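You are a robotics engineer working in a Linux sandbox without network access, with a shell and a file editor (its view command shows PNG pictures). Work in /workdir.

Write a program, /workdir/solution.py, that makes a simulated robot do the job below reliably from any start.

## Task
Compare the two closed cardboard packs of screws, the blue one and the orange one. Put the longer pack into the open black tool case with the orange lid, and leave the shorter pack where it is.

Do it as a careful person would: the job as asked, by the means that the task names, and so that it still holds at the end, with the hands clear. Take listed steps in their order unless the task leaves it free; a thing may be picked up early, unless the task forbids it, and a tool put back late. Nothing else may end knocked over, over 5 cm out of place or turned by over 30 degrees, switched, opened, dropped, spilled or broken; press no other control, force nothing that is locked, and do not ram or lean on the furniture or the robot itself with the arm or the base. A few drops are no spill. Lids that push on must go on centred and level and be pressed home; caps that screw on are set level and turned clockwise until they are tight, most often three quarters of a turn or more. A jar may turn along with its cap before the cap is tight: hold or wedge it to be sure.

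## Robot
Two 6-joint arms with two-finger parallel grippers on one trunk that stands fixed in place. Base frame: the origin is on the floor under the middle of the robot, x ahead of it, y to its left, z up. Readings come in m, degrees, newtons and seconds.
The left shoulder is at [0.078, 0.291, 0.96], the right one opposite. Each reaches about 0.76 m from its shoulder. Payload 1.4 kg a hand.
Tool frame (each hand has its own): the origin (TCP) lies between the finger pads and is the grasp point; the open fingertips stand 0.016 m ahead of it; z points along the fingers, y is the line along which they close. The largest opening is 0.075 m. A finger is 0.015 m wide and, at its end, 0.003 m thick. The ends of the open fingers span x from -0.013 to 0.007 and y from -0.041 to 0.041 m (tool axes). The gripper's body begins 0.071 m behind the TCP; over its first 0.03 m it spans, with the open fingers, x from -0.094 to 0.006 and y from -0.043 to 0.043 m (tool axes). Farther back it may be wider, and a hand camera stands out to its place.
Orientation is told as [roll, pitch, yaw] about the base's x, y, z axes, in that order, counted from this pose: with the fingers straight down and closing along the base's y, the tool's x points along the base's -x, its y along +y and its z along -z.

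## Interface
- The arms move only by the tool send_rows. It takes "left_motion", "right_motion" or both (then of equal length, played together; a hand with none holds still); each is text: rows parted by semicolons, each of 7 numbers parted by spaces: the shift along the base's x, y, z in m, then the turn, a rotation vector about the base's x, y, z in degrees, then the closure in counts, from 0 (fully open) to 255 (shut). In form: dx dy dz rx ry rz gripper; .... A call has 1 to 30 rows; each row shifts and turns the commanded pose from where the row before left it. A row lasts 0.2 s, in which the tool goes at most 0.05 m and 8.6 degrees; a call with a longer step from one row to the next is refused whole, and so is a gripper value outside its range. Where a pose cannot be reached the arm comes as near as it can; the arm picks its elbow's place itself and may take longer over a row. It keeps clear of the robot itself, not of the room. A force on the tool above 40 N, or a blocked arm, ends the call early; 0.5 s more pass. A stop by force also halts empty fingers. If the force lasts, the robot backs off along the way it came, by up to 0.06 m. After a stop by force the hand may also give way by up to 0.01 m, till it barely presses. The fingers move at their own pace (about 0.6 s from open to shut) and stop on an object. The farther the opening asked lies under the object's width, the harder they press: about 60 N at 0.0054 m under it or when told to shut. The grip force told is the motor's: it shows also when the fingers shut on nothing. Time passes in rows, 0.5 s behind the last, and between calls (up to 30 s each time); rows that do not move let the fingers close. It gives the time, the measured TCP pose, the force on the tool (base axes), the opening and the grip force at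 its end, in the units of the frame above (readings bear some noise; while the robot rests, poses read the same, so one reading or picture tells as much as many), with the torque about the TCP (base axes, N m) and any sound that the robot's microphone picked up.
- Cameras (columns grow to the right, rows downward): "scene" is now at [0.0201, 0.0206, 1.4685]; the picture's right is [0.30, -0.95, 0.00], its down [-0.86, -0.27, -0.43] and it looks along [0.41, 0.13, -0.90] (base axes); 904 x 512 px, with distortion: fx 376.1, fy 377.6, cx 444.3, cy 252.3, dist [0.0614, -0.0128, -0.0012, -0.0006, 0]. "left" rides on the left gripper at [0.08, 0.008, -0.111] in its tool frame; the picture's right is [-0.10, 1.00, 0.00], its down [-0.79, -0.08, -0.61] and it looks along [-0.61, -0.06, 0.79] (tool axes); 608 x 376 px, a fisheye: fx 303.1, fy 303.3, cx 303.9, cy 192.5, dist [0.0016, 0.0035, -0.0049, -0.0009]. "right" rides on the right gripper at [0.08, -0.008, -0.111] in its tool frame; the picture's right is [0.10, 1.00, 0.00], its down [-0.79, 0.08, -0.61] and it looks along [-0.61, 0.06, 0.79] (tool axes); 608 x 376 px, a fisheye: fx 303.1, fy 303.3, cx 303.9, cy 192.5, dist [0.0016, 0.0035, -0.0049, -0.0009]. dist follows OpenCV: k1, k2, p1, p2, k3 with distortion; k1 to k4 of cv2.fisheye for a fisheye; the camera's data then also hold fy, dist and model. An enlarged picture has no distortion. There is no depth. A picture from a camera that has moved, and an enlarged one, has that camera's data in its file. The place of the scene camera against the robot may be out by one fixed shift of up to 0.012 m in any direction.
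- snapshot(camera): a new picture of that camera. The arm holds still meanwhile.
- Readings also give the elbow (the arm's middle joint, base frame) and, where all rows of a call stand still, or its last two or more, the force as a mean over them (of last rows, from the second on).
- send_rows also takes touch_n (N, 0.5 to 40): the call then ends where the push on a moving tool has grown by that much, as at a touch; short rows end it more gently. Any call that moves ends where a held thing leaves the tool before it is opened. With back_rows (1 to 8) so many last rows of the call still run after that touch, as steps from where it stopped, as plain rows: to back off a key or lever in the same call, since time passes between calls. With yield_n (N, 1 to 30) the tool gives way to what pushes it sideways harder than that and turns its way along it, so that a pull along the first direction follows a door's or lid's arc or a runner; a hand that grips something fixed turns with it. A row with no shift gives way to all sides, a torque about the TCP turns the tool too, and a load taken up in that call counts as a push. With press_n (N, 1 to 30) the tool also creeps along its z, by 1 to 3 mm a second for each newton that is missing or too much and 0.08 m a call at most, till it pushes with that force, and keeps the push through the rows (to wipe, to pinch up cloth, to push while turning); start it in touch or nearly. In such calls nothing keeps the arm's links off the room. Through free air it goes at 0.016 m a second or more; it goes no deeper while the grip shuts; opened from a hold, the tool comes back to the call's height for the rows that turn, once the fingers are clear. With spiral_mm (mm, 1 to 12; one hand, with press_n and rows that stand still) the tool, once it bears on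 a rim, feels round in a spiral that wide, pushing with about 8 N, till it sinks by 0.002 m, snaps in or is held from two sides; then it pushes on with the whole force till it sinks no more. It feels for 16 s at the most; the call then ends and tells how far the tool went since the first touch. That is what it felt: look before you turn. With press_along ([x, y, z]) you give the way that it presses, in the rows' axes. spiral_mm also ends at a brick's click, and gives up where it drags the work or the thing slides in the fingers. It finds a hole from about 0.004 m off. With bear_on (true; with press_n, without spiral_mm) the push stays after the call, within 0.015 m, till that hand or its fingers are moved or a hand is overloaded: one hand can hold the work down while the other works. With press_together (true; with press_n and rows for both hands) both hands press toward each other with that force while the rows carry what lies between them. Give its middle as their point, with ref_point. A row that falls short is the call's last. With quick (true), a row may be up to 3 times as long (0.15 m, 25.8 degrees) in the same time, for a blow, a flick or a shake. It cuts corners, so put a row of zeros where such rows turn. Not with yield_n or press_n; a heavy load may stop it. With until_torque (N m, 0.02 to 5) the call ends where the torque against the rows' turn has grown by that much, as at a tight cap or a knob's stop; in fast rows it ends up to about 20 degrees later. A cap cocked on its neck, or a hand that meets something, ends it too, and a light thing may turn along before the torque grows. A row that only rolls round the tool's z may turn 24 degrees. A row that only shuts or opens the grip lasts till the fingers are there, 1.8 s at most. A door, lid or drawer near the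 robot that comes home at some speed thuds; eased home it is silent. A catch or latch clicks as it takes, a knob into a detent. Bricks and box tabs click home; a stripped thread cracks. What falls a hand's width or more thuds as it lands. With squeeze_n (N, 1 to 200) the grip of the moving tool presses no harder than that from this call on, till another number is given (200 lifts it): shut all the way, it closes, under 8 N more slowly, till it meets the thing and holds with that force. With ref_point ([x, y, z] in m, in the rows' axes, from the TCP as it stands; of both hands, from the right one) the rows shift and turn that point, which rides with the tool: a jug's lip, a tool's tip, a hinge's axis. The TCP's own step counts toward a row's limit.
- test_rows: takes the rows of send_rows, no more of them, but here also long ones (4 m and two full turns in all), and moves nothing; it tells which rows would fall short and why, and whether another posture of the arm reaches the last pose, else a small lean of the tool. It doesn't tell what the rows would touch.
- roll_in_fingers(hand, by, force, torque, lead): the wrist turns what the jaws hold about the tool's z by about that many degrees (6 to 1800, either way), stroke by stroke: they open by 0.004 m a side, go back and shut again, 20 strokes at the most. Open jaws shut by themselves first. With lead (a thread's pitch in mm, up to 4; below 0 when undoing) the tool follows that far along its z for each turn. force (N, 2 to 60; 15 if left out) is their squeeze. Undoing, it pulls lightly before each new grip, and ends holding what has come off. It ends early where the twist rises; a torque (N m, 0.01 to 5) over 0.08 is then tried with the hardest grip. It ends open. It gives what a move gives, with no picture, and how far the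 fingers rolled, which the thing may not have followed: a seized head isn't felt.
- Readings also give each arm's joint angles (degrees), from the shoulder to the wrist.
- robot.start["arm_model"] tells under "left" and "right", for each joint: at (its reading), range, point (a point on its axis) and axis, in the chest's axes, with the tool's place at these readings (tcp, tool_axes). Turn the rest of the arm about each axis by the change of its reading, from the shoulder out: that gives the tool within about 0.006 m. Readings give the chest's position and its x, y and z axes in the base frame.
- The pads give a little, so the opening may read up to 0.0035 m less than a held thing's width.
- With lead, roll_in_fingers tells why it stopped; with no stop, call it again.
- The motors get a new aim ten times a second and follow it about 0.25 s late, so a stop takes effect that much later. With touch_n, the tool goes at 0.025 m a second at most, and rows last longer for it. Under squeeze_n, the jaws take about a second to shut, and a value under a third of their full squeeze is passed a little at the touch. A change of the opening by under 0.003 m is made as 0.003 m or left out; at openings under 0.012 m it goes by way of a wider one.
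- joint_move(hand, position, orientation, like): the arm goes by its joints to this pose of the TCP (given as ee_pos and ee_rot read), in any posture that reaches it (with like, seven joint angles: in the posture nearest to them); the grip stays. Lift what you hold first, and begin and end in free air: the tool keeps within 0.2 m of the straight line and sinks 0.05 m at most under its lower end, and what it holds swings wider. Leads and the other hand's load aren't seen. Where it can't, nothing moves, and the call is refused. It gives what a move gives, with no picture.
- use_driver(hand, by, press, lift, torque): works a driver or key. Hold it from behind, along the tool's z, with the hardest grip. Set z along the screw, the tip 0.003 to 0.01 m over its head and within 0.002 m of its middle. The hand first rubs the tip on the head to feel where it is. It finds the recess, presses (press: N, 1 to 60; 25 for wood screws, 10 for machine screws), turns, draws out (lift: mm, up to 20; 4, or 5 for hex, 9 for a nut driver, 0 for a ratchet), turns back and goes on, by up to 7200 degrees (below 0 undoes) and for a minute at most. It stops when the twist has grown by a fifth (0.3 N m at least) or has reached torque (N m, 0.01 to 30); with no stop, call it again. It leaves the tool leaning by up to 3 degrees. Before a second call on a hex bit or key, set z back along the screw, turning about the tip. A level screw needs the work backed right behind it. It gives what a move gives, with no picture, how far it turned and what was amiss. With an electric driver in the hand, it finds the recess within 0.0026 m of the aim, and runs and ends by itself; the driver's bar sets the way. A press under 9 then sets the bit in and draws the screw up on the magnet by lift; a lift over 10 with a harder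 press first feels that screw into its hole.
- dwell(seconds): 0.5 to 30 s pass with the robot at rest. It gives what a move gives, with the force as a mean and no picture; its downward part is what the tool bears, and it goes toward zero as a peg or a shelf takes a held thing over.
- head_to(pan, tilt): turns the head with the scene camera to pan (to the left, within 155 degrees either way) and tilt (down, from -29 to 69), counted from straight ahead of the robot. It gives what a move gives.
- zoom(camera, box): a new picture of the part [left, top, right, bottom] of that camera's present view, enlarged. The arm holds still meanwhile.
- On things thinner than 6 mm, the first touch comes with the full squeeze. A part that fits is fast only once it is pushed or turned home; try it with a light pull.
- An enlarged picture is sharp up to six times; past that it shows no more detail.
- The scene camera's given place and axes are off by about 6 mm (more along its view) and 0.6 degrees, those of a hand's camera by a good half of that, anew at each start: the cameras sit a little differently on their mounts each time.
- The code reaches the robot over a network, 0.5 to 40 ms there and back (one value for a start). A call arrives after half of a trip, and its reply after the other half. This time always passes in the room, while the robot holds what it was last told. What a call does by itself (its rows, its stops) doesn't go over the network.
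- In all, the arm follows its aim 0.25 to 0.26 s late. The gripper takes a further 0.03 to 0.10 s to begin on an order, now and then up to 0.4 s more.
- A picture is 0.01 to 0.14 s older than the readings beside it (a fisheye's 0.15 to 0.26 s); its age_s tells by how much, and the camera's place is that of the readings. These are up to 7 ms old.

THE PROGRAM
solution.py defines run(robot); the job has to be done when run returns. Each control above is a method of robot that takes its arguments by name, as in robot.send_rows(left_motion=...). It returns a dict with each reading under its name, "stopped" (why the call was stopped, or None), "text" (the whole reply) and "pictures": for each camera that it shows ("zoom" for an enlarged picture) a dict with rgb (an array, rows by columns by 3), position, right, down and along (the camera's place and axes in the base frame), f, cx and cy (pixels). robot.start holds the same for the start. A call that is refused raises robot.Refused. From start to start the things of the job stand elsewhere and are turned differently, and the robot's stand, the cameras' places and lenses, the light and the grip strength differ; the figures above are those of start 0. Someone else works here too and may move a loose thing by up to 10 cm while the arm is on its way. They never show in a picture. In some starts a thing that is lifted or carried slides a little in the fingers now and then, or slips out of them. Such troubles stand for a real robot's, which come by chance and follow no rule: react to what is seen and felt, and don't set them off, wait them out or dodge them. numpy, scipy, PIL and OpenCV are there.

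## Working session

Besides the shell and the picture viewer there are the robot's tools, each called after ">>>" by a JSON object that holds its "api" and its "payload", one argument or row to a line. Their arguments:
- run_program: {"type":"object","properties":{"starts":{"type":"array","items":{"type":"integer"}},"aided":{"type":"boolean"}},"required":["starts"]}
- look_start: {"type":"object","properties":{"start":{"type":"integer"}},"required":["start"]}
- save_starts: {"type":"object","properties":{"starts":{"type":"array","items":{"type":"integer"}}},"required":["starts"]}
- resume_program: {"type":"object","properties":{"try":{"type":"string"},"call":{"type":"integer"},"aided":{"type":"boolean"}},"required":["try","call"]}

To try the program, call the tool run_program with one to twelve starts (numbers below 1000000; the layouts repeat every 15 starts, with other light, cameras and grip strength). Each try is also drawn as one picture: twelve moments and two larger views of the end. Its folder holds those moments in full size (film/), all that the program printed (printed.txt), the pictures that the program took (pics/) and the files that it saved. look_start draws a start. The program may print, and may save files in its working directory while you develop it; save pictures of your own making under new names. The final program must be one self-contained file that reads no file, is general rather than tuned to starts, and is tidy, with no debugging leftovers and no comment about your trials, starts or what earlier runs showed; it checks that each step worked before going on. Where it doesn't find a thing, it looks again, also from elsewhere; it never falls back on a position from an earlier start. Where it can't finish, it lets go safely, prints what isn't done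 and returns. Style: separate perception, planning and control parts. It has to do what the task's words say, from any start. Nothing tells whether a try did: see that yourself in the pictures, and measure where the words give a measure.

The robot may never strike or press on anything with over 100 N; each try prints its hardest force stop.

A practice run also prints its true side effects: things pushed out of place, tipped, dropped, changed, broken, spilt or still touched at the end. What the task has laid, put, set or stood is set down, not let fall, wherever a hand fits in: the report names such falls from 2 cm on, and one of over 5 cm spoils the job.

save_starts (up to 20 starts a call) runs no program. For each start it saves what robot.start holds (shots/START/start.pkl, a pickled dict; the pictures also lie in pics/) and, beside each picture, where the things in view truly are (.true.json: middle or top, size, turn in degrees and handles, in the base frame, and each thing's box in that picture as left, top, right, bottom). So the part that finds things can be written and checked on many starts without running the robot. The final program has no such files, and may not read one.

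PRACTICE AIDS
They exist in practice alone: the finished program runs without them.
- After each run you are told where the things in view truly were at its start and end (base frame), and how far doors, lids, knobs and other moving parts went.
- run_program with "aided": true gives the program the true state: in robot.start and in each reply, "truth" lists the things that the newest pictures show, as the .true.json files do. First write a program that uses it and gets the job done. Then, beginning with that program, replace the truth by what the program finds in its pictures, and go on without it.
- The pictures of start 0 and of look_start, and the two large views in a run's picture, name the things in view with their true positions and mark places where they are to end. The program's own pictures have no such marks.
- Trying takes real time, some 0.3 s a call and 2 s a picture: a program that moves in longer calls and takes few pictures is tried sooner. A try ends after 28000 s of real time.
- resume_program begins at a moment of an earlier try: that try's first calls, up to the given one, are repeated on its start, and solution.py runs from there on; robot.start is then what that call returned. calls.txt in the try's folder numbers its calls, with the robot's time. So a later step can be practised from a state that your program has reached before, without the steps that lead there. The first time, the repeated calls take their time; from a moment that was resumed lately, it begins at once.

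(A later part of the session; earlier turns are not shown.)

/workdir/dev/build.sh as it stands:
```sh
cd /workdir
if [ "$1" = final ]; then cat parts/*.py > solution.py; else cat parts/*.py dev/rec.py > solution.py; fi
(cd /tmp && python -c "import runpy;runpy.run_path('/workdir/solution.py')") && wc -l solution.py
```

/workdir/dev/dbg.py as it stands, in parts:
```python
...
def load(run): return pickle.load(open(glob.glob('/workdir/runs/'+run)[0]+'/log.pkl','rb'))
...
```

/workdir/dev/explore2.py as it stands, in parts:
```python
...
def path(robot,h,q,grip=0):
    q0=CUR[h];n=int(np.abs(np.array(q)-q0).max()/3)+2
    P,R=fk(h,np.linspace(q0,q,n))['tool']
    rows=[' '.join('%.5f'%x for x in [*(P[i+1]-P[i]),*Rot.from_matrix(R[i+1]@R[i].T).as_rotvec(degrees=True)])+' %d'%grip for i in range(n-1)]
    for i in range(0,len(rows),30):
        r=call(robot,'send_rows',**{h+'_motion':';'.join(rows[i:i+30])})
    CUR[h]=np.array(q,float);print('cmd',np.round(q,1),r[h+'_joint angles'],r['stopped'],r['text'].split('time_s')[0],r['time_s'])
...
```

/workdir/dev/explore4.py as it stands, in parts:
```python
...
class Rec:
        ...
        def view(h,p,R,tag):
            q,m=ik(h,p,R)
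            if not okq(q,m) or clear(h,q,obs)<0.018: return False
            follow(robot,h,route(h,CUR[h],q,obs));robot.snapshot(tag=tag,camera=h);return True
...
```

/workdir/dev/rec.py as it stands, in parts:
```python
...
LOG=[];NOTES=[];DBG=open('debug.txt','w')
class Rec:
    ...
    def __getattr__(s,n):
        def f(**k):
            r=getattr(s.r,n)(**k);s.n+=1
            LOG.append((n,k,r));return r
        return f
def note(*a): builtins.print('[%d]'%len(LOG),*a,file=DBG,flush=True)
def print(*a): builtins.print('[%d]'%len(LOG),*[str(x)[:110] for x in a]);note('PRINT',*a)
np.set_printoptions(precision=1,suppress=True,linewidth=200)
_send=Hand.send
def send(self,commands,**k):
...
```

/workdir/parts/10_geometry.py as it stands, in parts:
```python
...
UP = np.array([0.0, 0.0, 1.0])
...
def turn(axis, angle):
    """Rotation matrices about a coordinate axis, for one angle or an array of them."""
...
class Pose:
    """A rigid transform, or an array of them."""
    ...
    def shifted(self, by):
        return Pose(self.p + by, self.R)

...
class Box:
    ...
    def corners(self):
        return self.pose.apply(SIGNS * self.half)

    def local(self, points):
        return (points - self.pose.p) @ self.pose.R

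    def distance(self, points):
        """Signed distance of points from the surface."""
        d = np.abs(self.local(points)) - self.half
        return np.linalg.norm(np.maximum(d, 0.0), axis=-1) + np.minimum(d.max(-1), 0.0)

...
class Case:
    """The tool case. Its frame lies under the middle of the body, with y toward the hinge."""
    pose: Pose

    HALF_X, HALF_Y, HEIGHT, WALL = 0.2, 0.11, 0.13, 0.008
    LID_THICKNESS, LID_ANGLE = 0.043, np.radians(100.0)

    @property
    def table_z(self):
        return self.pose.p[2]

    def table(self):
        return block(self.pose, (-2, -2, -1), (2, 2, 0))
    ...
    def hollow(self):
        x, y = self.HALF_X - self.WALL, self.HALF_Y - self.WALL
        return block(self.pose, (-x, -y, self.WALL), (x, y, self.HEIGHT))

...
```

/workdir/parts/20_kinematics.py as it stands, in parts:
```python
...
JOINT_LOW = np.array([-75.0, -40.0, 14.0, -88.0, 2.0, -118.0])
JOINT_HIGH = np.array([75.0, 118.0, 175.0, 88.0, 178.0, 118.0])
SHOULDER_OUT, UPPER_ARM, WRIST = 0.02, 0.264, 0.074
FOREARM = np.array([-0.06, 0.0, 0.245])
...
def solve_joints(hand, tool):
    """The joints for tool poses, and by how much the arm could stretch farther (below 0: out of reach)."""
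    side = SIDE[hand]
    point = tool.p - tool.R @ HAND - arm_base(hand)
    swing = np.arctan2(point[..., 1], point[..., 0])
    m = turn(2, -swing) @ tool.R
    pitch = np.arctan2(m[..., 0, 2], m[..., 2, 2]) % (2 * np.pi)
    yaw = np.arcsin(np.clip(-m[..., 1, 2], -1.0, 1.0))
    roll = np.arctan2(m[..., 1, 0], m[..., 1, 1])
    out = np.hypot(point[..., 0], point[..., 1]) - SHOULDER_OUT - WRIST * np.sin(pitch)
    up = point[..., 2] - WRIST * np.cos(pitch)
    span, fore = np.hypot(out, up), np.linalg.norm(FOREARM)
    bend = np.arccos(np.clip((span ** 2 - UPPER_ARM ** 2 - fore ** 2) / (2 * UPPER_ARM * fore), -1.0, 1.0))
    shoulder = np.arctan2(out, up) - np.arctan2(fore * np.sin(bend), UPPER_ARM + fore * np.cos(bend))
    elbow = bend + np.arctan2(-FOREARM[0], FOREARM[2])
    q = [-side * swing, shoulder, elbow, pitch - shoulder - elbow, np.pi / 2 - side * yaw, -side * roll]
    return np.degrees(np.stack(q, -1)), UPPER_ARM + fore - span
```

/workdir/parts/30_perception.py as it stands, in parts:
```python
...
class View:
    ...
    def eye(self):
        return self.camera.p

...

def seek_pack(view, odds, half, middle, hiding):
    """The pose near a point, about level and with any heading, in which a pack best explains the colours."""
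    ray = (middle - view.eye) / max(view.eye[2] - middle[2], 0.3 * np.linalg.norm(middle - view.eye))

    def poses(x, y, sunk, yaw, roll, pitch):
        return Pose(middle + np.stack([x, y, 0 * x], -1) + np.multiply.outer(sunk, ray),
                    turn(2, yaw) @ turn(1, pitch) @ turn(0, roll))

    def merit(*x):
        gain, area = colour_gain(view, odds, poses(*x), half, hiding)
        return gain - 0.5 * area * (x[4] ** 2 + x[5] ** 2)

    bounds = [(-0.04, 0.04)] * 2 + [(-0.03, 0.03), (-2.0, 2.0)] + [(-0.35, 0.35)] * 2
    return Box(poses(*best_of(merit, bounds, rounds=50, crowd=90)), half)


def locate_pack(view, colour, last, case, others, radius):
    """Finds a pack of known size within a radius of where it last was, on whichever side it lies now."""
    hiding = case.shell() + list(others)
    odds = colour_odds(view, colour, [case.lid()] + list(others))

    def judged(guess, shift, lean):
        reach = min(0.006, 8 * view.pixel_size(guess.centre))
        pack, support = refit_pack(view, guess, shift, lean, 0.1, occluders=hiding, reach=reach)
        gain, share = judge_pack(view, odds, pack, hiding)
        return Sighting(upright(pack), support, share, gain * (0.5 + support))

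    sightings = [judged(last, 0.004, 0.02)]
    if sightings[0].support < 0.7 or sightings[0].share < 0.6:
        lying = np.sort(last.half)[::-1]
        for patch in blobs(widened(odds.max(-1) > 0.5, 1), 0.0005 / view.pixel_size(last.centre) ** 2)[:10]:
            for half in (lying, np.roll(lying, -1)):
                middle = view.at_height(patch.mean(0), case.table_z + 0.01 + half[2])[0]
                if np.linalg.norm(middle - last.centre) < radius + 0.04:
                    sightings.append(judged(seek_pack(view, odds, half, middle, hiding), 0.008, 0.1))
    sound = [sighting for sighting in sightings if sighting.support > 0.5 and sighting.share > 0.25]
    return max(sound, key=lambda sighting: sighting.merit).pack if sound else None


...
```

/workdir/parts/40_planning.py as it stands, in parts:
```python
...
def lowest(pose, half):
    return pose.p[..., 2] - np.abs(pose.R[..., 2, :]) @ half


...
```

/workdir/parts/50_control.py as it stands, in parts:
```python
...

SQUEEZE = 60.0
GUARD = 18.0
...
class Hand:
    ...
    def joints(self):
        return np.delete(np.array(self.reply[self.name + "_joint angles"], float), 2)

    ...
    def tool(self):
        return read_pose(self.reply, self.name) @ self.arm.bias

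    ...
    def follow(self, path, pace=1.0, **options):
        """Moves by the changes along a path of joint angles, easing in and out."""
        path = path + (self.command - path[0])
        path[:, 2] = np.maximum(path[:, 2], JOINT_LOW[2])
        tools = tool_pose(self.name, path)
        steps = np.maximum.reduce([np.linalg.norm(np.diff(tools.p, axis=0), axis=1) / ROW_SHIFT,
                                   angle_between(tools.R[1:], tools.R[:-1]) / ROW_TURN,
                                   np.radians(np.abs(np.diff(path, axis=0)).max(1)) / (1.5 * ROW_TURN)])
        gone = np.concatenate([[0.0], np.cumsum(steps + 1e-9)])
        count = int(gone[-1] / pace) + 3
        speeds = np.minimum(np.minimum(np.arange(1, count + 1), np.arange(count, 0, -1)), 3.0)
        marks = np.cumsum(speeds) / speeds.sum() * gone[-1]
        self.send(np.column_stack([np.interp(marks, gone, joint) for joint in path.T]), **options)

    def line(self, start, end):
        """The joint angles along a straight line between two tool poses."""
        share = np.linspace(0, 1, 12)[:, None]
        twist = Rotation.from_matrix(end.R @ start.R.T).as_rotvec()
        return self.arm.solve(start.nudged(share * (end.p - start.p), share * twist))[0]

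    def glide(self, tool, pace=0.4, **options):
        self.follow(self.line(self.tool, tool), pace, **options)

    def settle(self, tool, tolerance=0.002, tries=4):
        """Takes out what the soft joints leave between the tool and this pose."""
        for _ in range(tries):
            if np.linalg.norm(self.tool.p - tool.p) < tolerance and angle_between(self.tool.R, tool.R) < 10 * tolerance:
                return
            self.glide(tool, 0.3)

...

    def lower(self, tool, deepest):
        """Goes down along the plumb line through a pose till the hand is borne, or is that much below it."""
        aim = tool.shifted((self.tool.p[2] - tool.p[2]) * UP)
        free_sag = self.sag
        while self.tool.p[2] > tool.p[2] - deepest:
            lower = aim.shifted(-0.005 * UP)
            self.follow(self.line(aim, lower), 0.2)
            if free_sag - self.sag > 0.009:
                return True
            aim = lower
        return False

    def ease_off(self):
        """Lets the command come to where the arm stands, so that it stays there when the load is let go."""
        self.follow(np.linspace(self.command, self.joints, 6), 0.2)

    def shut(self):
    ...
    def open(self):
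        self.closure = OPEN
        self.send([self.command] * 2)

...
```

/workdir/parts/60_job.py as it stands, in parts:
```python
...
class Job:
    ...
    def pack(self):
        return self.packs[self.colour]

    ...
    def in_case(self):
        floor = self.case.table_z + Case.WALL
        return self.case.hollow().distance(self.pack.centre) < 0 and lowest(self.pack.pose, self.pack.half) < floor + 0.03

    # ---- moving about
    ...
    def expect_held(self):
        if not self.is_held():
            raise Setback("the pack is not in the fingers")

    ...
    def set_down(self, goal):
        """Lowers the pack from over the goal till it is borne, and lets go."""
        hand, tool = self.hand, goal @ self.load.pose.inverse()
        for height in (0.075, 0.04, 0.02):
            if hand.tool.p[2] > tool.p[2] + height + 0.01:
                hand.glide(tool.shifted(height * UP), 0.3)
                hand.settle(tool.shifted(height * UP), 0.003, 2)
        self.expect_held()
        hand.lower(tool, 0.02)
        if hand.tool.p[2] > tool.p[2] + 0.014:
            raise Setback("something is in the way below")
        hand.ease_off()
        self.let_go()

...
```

View /workdir/runs/010_start3/film.png

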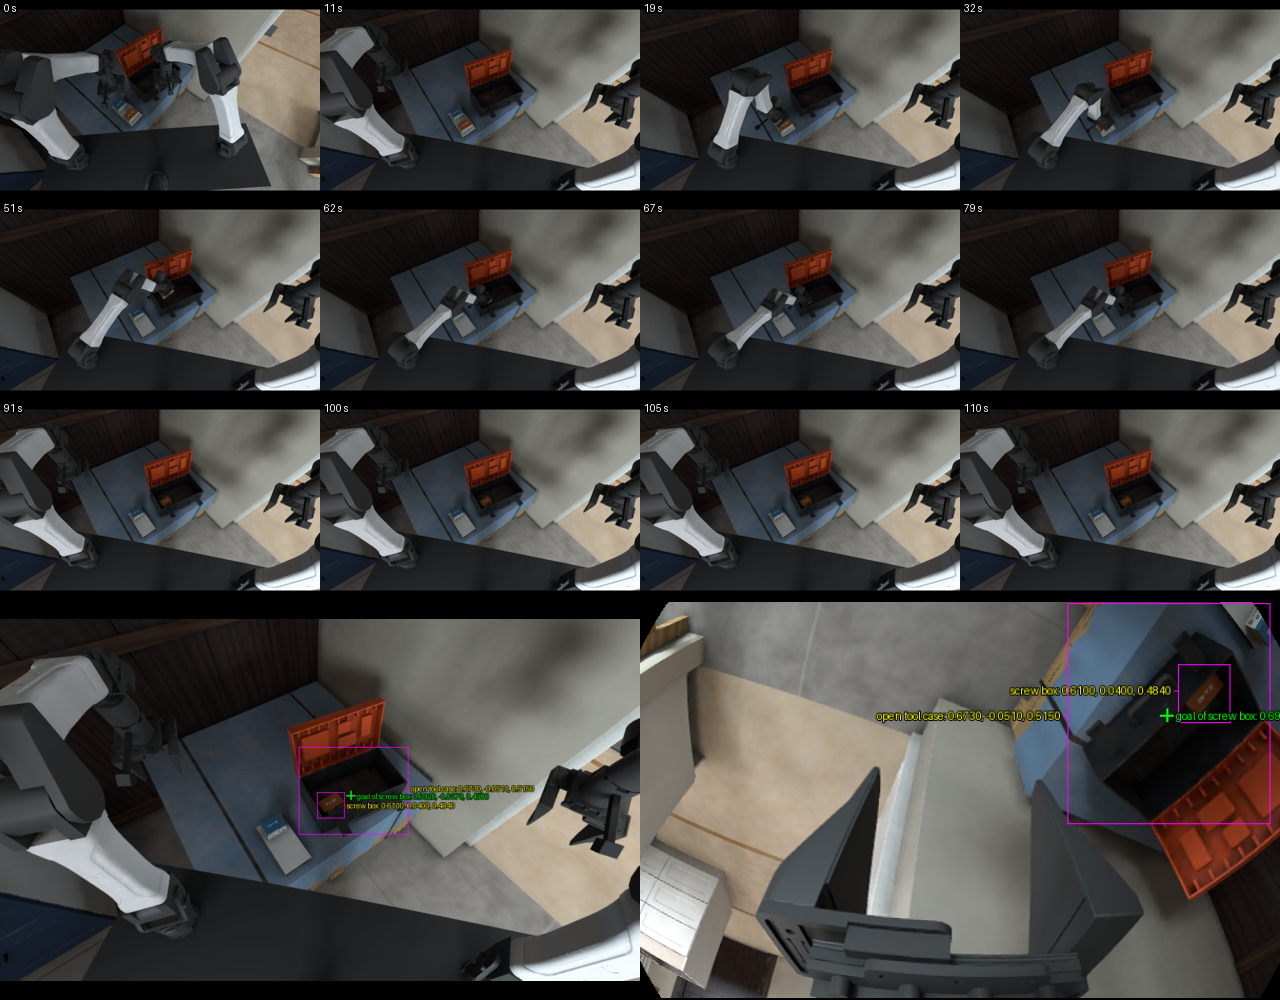

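```bash
cd /workdir; cat runs/010_start3/printed.txt | cut -c1-400; cat runs/010_start3/calls.txt | cut -c1-150 | sed -n 30,60p; python - <<'E'
import json
for t in json.load(open('/workdir/shots/3/pics/000_scene.true.json'))['things']: print(t)
E
```

```text
[10] Lengths: blue 85 mm, orange 102 mm
[48] Setback: no hand can take the pack where it lies
[52] Setback: no hand can take the pack where it lies
[56] Setback: no hand can take the pack where it lies
[60] Setback: no hand can take the pack where it lies
[64] Done: the orange pack is the longer one and lies in the case.
30 58.8 s send_rows
31 60.4 s send_rows
32 62.3 s send_rows
33 64.0 s send_rows
34 65.8 s send_rows
35 67.5 s send_rows
36 69.4 s send_rows
37 71.9 s send_rows
38 73.6 s send_rows
39 75.1 s send_rows
40 76.5 s send_rows
41 78.8 s send_rows
42 80.7 s send_rows
43 82.9 s send_rows
44 89.8 s send_rows
45 90.8 s head_to
46 90.8 s snapshot
47 91.1 s zoom
48 91.2 s zoom
49 95.2 s head_to
50 95.3 s snapshot
51 95.6 s zoom
52 95.7 s zoom
53 99.9 s head_to
54 100.0 s snapshot
55 100.3 s zoom
56 100.5 s zoom
57 104.6 s head_to
58 104.6 s snapshot
59 104.9 s zoom
60 105.0 s zoom
{'name': 'screw box', 'centre': [0.372, 0.166, 0.497], 'size': [0.101, 0.06, 0.058], 'yaw': -45.0, 'tilt': 0, 'foot_top_z': [0.468, 0.526], 'box': [348, 275, 393, 321]}
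{'name': 'open tool case', 'centre': [0.673, -0.052, 0.515], 'size': [0.4, 0.268, 0.13], 'yaw': -54.0, 'tilt': 0, 'foot_top_z': [0.45, 0.58], 'box': [359, 143, 512, 263]}
{'name': 'open tool case left catch', 'centre': [0.493, -0.025, 0.54], 'handles': [[0.466, -0.045, 0.533]], 'moves': 'turns', 'axis': [0.59, -0.81, 0.0], 'pivot': [0.525, -0.002, 0.548], 'now': 100.0, 'shut_open': [0.0, 100.0], 'box': [423, 232, 451, 261]}
{'name': 'screw box', 'centre': [0.464, 0.258, 0.493], 'size': [0.085, 0.06, 0.05], 'yaw': -45.0, 'tilt': 0, 'foot_top_z': [0.468, 0.518], 'box': [319, 250, 359, 290]}
{'name': 'raw-edged shelf', 'centre': [0.414, 0.208, 0.459], 'size': [0.24, 0.12, 0.018], 'yaw': 45.0, 'tilt': 0, 'foot_top_z': [0.45, 0.468], 'box': [313, 250, 404, 333]}
{'name': 'open tool case right catch', 'centre': [0.644, -0.232, 0.54], 'handles': [[0.617, -0.252, 0.533]], 'moves': 'turns', 'axis': [0.59, -0.81, 0.0], 'pivot': [0.676, -0.209, 0.548], 'now': 100.0, 'shut_open': [0.0, 100.0], 'box': [502, 188, 516, 211]}
```

```bash
cd /workdir; python - <<'E'
import re
def sub(f,a,b):
    s=open(f).read(); assert s.count(a)==1,(f,a,s.count(a)); open(f,'w').write(s.replace(a,b))
sub('parts/10_geometry.py','0.2, 0.11, 0.13, 0.008','0.2, 0.11, 0.13, 0.006')
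sub('parts/20_kinematics.py','SHOULDER_OUT, UPPER_ARM','STRAIGHTEST = 19.0      # the elbow is never led straighter than this\nSHOULDER_OUT, UPPER_ARM')
sub('parts/20_kinematics.py','''    shoulder = np.arctan2(out, up) - np.arctan2(fore * np.sin(bend), UPPER_ARM + fore * np.cos(bend))
    elbow = bend + np.arctan2(-FOREARM[0], FOREARM[2])
    q = [-side * swing, shoulder, elbow, pitch - shoulder - elbow, np.pi / 2 - side * yaw, -side * roll]
    return np.degrees(np.stack(q, -1)), UPPER_ARM + fore - span
''','''    shoulder = np.arctan2(out, up) - np.arctan2(fore * np.sin(bend), UPPER_ARM + fore * np.cos(bend))
    elbow = bend + np.arctan2(-FOREARM[0], FOREARM[2])
    q = [-side * swing, shoulder, elbow, pitch - shoulder - elbow, np.pi / 2 - side * yaw, -side * roll]
    return unlocked(np.degrees(np.stack(q, -1))), UPPER_ARM + fore - span


def unlocked(joints):
    """The joints with a stretched elbow bent a little, which leaves the tool all but where it was."""
    return joints + np.maximum(STRAIGHTEST - joints[..., 2:3], 0.0) * [0.0, -0.49, 1.0, -0.51, 0.0, 0.0]
''')
sub('parts/50_control.py','''        path = path + (self.command - path[0])
        path[:, 2] = np.maximum(path[:, 2], JOINT_LOW[2])
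''','''        path = unlocked(path + (self.command - path[0]))
''')
sub('parts/50_control.py','''    def lower(self, tool, deepest):
        """Goes down along the plumb line through a pose till the hand is borne, or is that much below it."""
        aim = tool.shifted((self.tool.p[2] - tool.p[2]) * UP)
        free_sag = self.sag
        while self.tool.p[2] > tool.p[2] - deepest:
            lower = aim.shifted(-0.005 * UP)
            self.follow(self.line(aim, lower), 0.2)
            if free_sag - self.sag > 0.009:
                return True
            aim = lower
        return False

    def ease_off(self):
        """Lets the command come to where the arm stands, so that it stays there when the load is let go."""
        self.follow(np.linspace(self.command, self.joints, 6), 0.2)
''','''    def descend(self, tool):
        """Comes down toward a pose along its plumb line, and stops a little above it or where the hand is borne."""
        for height in (0.1, 0.07, 0.045, 0.028, 0.016):
            if self.tool.p[2] > tool.p[2] + height + 0.005 and self.sag > -0.012:
                self.glide(tool.shifted(height * UP), 0.3)

    def touch_down(self, floor):
        """Goes straight down in short steps till the hand is borne or its TCP has come to this height."""
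        aim, free_sag = self.tool, self.sag
        for _ in range(14):
            if self.tool.p[2] < floor or self.sag < max(free_sag - 0.009, -0.012):
                return
            self.follow(self.line(aim, aim.shifted(-0.005 * UP)), 0.2)
            aim = aim.shifted(-0.005 * UP)

    def ease_off(self):
        """Lets the command come to where the arm stands, so that it stays there when the load is let go."""
        for _ in range(3):
            height = self.tool.p[2]
            self.follow(np.linspace(self.command, self.joints, 6), 0.2)
            if self.tool.p[2] > height - 0.004:
                return
''')
sub('parts/60_job.py','''        for height in (0.075, 0.04, 0.02):
            if hand.tool.p[2] > tool.p[2] + height + 0.01:
                hand.glide(tool.shifted(height * UP), 0.3)
                hand.settle(tool.shifted(height * UP), 0.003, 2)
        self.expect_held()
        hand.lower(tool, 0.02)
        if hand.tool.p[2] > tool.p[2] + 0.014:
''','''        hand.descend(tool)
        self.expect_held()
        hand.touch_down(tool.p[2] - 0.022)
        if hand.tool.p[2] > tool.p[2] + 0.022:
''')
sub('parts/60_job.py','''        floor = self.case.table_z + Case.WALL
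        return self.case.hollow().distance(self.pack.centre) < 0 and lowest(self.pack.pose, self.pack.half) < floor + 0.03
''','''        inside = np.abs(self.case.hollow().local(self.pack.centre))[:2] < self.case.hollow().half[:2]
        return inside.all() and self.pack.corners()[:, 2].max() < self.case.table_z + Case.HEIGHT
''')
sub('parts/30_perception.py','''def seek_pack(view, odds, half, middle, hiding):
    """The pose near a point, about level and with any heading, in which a pack best explains the colours."""
    ray = (middle - view.eye) / max(view.eye[2] - middle[2], 0.3 * np.linalg.norm(middle - view.eye))

    def poses(x, y, sunk, yaw, roll, pitch):
        return Pose(middle + np.stack([x, y, 0 * x], -1) + np.multiply.outer(sunk, ray),
                    turn(2, yaw) @ turn(1, pitch) @ turn(0, roll))
''','''def seek_pack(view, odds, half, middle, hiding):
    """The pose near a point, about level and with any heading, in which a resting pack best explains the colours."""
    ray = (middle - view.eye) / max(view.eye[2] - middle[2], 0.3 * np.linalg.norm(middle - view.eye))

    def poses(x, y, foot, yaw, roll, pitch):
        axes = turn(2, yaw) @ turn(1, pitch) @ turn(0, roll)
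        raised = foot + np.abs(axes[..., 2, :]) @ half - half[2]
        return Pose(middle + np.stack([x, y, 0 * x], -1) - np.multiply.outer(raised, ray), axes)
''')
sub('parts/30_perception.py','''bounds = [(-0.04, 0.04)] * 2 + [(-0.03, 0.03), (-2.0, 2.0)]''','''bounds = [(-0.05, 0.05)] * 2 + [(-0.014, 0.014), (-2.0, 2.0)]''')
sub('parts/30_perception.py','''sightings.append(judged(seek_pack(view, odds, half, middle, hiding), 0.008, 0.1))''','''sightings.append(judged(seek_pack(view, odds, half, middle, hiding), (0.008, 0.008, 0.004), 0.1))''')
sub('parts/50_control.py','SQUEEZE = 60.0','SQUEEZE = 50.0')
# truth notes in the debug wrapper
sub('dev/rec.py','''            LOG.append((n,k,r));return r''','''            LOG.append((n,k,r))
            for t in (r.get('truth') or []) if n in('snapshot','zoom') else []:
                if 'size' in t:
                    key=(t['name'],tuple(t['size'])[0] if t['name']!='screw box' else max(t['size']));c=np.array(t['centre'])
                    if key not in SEEN or np.linalg.norm(SEEN[key]-c)>0.002: SEEN[key]=c;note('      TRUTH',key,c*1e3,t['yaw'],t.get('tilt'))
            return r''')
sub('dev/rec.py','LOG=[];','SEEN={};LOG=[];')
E
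python - <<'E'
import pickle
s,L,N=pickle.load(open('/workdir/runs/010_start3/log.pkl','rb'))
for n,k,r in L[4:14]: print(n,type(r.get('truth')),str(r.get('truth'))[:200])
E
sh dev/build.sh
```

```text
head_to <class 'list'> [{'name': 'screw box', 'centre': [0.372, 0.166, 0.497], 'size': [0.101, 0.06, 0.058], 'yaw': -45.0, 'tilt': 0, 'foot_top_z': [0.468, 0.526]}, {'name': 'open tool case', 'centre': [0.673, -0.052, 0.515
snapshot <class 'list'> [{'name': 'screw box', 'centre': [0.372, 0.166, 0.497], 'size': [0.101, 0.06, 0.058], 'yaw': -45.0, 'tilt': 0, 'foot_top_z': [0.468, 0.526]}, {'name': 'open tool case', 'centre': [0.673, -0.052, 0.515
zoom <class 'list'> [{'name': 'screw box', 'centre': [0.372, 0.166, 0.497], 'size': [0.101, 0.06, 0.058], 'yaw': -45.0, 'tilt': 0, 'foot_top_z': [0.468, 0.526]}, {'name': 'open tool case', 'centre': [0.673, -0.052, 0.515
zoom <class 'list'> [{'name': 'screw box', 'centre': [0.372, 0.166, 0.497], 'size': [0.101, 0.06, 0.058], 'yaw': -45.0, 'tilt': 0, 'foot_top_z': [0.468, 0.526]}, {'name': 'open tool case', 'centre': [0.673, -0.052, 0.515
zoom <class 'list'> [{'name': 'screw box', 'centre': [0.372, 0.166, 0.497], 'size': [0.101, 0.06, 0.058], 'yaw': -45.0, 'tilt': 0, 'foot_top_z': [0.468, 0.526]}, {'name': 'open tool case', 'centre': [0.673, -0.052, 0.515
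zoom <class 'list'> [{'name': 'screw box', 'centre': [0.372, 0.166, 0.497], 'size': [0.101, 0.06, 0.058], 'yaw': -45.0, 'tilt': 0, 'foot_top_z': [0.468, 0.526]}, {'name': 'open tool case', 'centre': [0.673, -0.052, 0.515
send_rows <class 'list'> [{'name': 'screw box', 'centre': [0.372, 0.166, 0.497], 'size': [0.101, 0.06, 0.058], 'yaw': -45.0, 'tilt': 0, 'foot_top_z': [0.468, 0.526]}, {'name': 'open tool case', 'centre': [0.673, -0.052, 0.515
snapshot <class 'list'> [{'name': 'screw box', 'centre': [0.372, 0.166, 0.497], 'size': [0.101, 0.06, 0.058], 'yaw': -45.0, 'tilt': 0, 'foot_top_z': [0.468, 0.526]}, {'name': 'open tool case', 'centre': [0.673, -0.052, 0.515
send_rows <class 'list'> [{'name': 'screw box', 'centre': [0.372, 0.166, 0.497], 'size': [0.101, 0.06, 0.058], 'yaw': -45.0, 'tilt': 0, 'foot_top_z': [0.468, 0.526]}, {'name': 'open tool case', 'centre': [0.673, -0.052, 0.515
snapshot <class 'list'> [{'name': 'screw box', 'centre': [0.372, 0.166, 0.497], 'size': [0.101, 0.06, 0.058], 'yaw': -45.0, 'tilt': 0, 'foot_top_z': [0.468, 0.526]}, {'name': 'open tool case', 'centre': [0.673, -0.052, 0.515
1537 solution.py
```

```bash
cd /workdir; sed -i "s/ if n in('snapshot','zoom') else \[\]:/:/" dev/rec.py; sh dev/build.sh
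```

```text
1537 solution.py
```

>>> {"api": "run_program", "payload": {
  "starts": [0,1,2,4,5,6,7,8],
  "aided": true
}}

```text
start 0: the program ran to its end; ended at 318 s after 135 calls; force stops 0; side effects: none; picture: runs/011_start0/film.png
truly, at the start (base frame, m): screw box middle [0.449, 0.152, 0.497], turned -45.0 degrees; open tool case middle [0.727, -0.104, 0.515], turned 155.0 degrees; open tool case lid middle [0.657, -0.27, 0.686], turned to 100.0 degrees (shut 0.0, open 100.0); screw box middle [0.541, 0.244, 0.493], turned -45.0 degrees; raw-edged shelf middle [0.491, 0.195, 0.459], turned 45.0 degrees; open tool case right catch middle [0.665, 0.068, 0.54], turned to 100.0 degrees (shut 0.0, open 100.0)
truly, at the end (base frame, m): screw box middle [0.573, -0.098, 0.484], turned -15.0 degrees; open tool case middle [0.722, -0.105, 0.515], turned 157.0 degrees; open tool case lid middle [0.656, -0.273, 0.686], turned to 100.0 degrees (shut 0.0, open 100.0)
truly, parts that move: open tool case lid turns from 0 (shut) to 100 (open) degrees: 100 at the start, 100 to 100 on the way, 100 at the end; open tool case right catch turns from 0 (shut) to 100 (open) degrees: 100 at the start, 100 to 100 on the way, 100 at the end; open tool case left catch turns from 0 (shut) to 100 (open) degrees: 100 at the start, 100 to 100 on the way, 100 at the end
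[9] Lengths: blue 86 mm, orange 103 mm
[56] Setback: the right hand met something on its way
[74] Setback: the right hand met something on its way
solution.py:620: RuntimeWarning: invalid value encountered in scalar divide
  return gain[0], gain[0] / area[0]
[86] Setback: the pack has moved
[112] Setback: the case is not where it was
[135] Done: the orange pack is the longer one and lies in the case.

start 1: the program ran to its end; ended at 84 s after 48 calls; force stops 0; side effects: none; picture: runs/011_start1/film.png
truly, at the start (base frame, m): screw box middle [0.326, 0.211, 0.497], turned -45.0 degrees; open tool case middle [0.644, 0.022, 0.515], turned 149.0 degrees; open tool case lid middle [0.557, -0.136, 0.686], turned to 100.0 degrees (shut 0.0, open 100.0); screw box middle [0.418, 0.303, 0.493], turned -45.0 degrees; open tool case right catch middle [0.6, 0.199, 0.54], turned to 100.0 degrees (shut 0.0, open 100.0); raw-edged shelf middle [0.368, 0.254, 0.459], turned 45.0 degrees
truly, at the end (base frame, m): screw box middle [0.515, 0.047, 0.484], turned -31.0 degrees; open tool case middle [0.644, 0.022, 0.515], turned 150.0 degrees
truly, parts that move: open tool case lid turns from 0 (shut) to 100 (open) degrees: 100 at the start, 100 to 100 on the way, 100 at the end; open tool case right catch turns from 0 (shut) to 100 (open) degrees: 100 at the start, 100 to 100 on the way, 100 at the end; open tool case left catch turns from 0 (shut) to 100 (open) degrees: 100 at the start, 100 to 100 on the way, 100 at the end
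[9] Lengths: blue 86 mm, orange 104 mm
[48] Done: the orange pack is the longer one and lies in the case.

start 2: the program ran to its end; ended at 87 s after 48 calls; force stops 0; side effects: none; picture: runs/011_start2/film.png
truly, at the start (base frame, m): screw box middle [0.46, 0.148, 0.497], turned -45.0 degrees; open tool case middle [0.665, -0.035, 0.515], turned -46.0 degrees; open tool case left catch middle [0.483, -0.034, 0.54], turned to 100.0 degrees (shut 0.0, open 100.0); open tool case right catch middle [0.662, -0.217, 0.54], turned to 100.0 degrees (shut 0.0, open 100.0); screw box middle [0.552, 0.24, 0.493], turned -45.0 degrees; raw-edged shelf middle [0.502, 0.191, 0.459], turned 45.0 degrees
truly, at the end (base frame, m): screw box middle [0.578, 0.056, 0.484], turned -46.0 degrees; open tool case middle [0.665, -0.035, 0.515], turned -46.0 degrees
truly, parts that move: open tool case left catch turns from 0 (shut) to 100 (open) degrees: 100 at the start, 100 to 100 on the way, 100 at the end; open tool case right catch turns from 0 (shut) to 100 (open) degrees: 100 at the start, 100 to 100 on the way, 100 at the end; open tool case lid turns from 0 (shut) to 100 (open) degrees: 100 at the start, 100 to 100 on the way, 100 at the end
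[9] Lengths: blue 85 mm, orange 102 mm
[48] Done: the orange pack is the longer one and lies in the case.

start 4: the program ran to its end; ended at 132 s after 75 calls; force stops 0; side effects: none; picture: runs/011_start4/film.png
truly, at the start (base frame, m): screw box middle [0.389, 0.29, 0.497], turned -45.0 degrees; open tool case middle [0.697, 0.106, 0.515], turned -50.0 degrees; screw box middle [0.481, 0.382, 0.493], turned -45.0 degrees; open tool case left catch middle [0.515, 0.119, 0.54], turned to 100.0 degrees (shut 0.0, open 100.0); raw-edged shelf middle [0.431, 0.332, 0.459], turned 45.0 degrees
truly, at the end (base frame, m): screw box middle [0.612, 0.206, 0.484], turned -41.0 degrees; open tool case middle [0.697, 0.106, 0.515], turned -49.0 degrees
truly, parts that move: open tool case left catch turns from 0 (shut) to 100 (open) degrees: 100 at the start, 100 to 100 on the way, 100 at the end; open tool case lid turns from 0 (shut) to 100 (open) degrees: 100 at the start, 100 to 100 on the way, 100 at the end; open tool case right catch turns from 0 (shut) to 100 (open) degrees: 100 at the start, 100 to 100 on the way, 100 at the end
[10] Lengths: blue 84 mm, orange 101 mm
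[25] Setback: the left arm stopped in row 5 (left hand): the force on the tool changed by as much as was asked; the commande
[75] Done: the orange pack is the longer one and lies in the case.

start 5: the program ran to its end; ended at 89 s after 50 calls; force stops 0; side effects: none; picture: runs/011_start5/film.png
truly, at the start (base frame, m): screw box middle [0.398, 0.21, 0.497], turned -45.0 degrees; open tool case middle [0.694, 0.051, 0.515], turned -44.0 degrees; screw box middle [0.49, 0.302, 0.493], turned -45.0 degrees; raw-edged shelf middle [0.441, 0.252, 0.459], turned 45.0 degrees; open tool case left catch middle [0.512, 0.045, 0.54], turned to 100.0 degrees (shut 0.0, open 100.0)
truly, at the end (base frame, m): screw box middle [0.609, 0.147, 0.484], turned -45.0 degrees; open tool case middle [0.694, 0.051, 0.515], turned -44.0 degrees
truly, parts that move: open tool case left catch turns from 0 (shut) to 100 (open) degrees: 100 at the start, 100 to 100 on the way, 100 at the end; open tool case lid turns from 0 (shut) to 100 (open) degrees: 100 at the start, 100 to 100 on the way, 100 at the end; open tool case right catch turns from 0 (shut) to 100 (open) degrees: 100 at the start, 100 to 100 on the way, 100 at the end
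[9] Lengths: blue 85 mm, orange 102 mm
[50] Done: the orange pack is the longer one and lies in the case.

start 6: the program ran to its end; ended at 91 s after 53 calls; force stops 0; side effects: none; picture: runs/011_start6/film.png
truly, at the start (base frame, m): screw box middle [0.44, 0.214, 0.497], turned -45.0 degrees; open tool case middle [0.657, 0.021, 0.515], turned -45.0 degrees; open tool case left catch middle [0.474, 0.019, 0.54], turned to 100.0 degrees (shut 0.0, open 100.0); open tool case right catch middle [0.655, -0.162, 0.54], turned to 100.0 degrees (shut 0.0, open 100.0)
truly, at the end (base frame, m): screw box middle [0.559, 0.12, 0.484], turned -44.0 degrees; open tool case middle [0.657, 0.021, 0.515], turned -45.0 degrees
truly, parts that move: open tool case left catch turns from 0 (shut) to 100 (open) degrees: 100 at the start, 100 to 100 on the way, 100 at the end; open tool case right catch turns from 0 (shut) to 100 (open) degrees: 100 at the start, 100 to 100 on the way, 100 at the end; open tool case lid turns from 0 (shut) to 100 (open) degrees: 100 at the start, 100 to 100 on the way, 100 at the end
[11] Lengths: blue 85 mm, orange 102 mm
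[53] Done: the orange pack is the longer one and lies in the case.

start 7: the program ran to its end; ended at 85 s after 49 calls; force stops 0; side effects: none; picture: runs/011_start7/film.png
truly, at the start (base frame, m): screw box middle [0.296, 0.313, 0.497], turned -45.0 degrees; open tool case middle [0.553, 0.132, 0.515], turned 131.0 degrees; open tool case lid middle [0.42, 0.009, 0.686], turned to 100.0 degrees (shut 0.0, open 100.0); screw box middle [0.387, 0.404, 0.493], turned -45.0 degrees; raw-edged shelf middle [0.338, 0.355, 0.459], turned 45.0 degrees; open tool case right catch middle [0.566, 0.314, 0.54], turned to 100.0 degrees (shut 0.0, open 100.0)
truly, at the end (base frame, m): screw box middle [0.523, 0.125, 0.484], turned -42.0 degrees; open tool case middle [0.553, 0.132, 0.515], turned 131.0 degrees
truly, parts that move: open tool case lid turns from 0 (shut) to 100 (open) degrees: 100 at the start, 100 to 100 on the way, 100 at the end; open tool case right catch turns from 0 (shut) to 100 (open) degrees: 100 at the start, 100 to 100 on the way, 100 at the end; open tool case left catch turns from 0 (shut) to 100 (open) degrees: 100 at the start, 100 to 100 on the way, 100 at the end
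[9] Lengths: blue 84 mm, orange 101 mm
[49] Done: the orange pack is the longer one and lies in the case.

start 8: the program ran to its end; ended at 282 s after 121 calls; force stops 0; side effects: none; picture: runs/011_start8/film.png
truly, at the start (base frame, m): screw box middle [0.491, 0.046, 0.497], turned -45.0 degrees; open tool case middle [0.728, -0.116, 0.515], turned 52.0 degrees; open tool case lid middle [0.582, -0.01, 0.686], turned to 100.0 degrees (shut 0.0, open 100.0); screw box middle [0.583, 0.138, 0.493], turned -45.0 degrees; raw-edged shelf middle [0.534, 0.089, 0.459], turned 45.0 degrees
truly, at the end (base frame, m): screw box middle [0.584, -0.2, 0.484], turned 49.0 degrees; open tool case middle [0.715, -0.123, 0.515], turned 50.0 degrees
truly, parts that move: open tool case lid turns from 0 (shut) to 100 (open) degrees: 100 at the start, 100 to 100 on the way, 100 at the end; open tool case left catch turns from 0 (shut) to 100 (open) degrees: 100 at the start, 100 to 100 on the way, 100 at the end; open tool case right catch turns from 0 (shut) to 100 (open) degrees: 100 at the start, 100 to 100 on the way, 100 at the end
[9] Lengths: blue 86 mm, orange 104 mm
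[18] Setback: the left hand met something on its way
[71] Setback: the right hand met something on its way
[95] Setback: the case is not where it was
[121] Done: the orange pack is the longer one and lies in the case.
```

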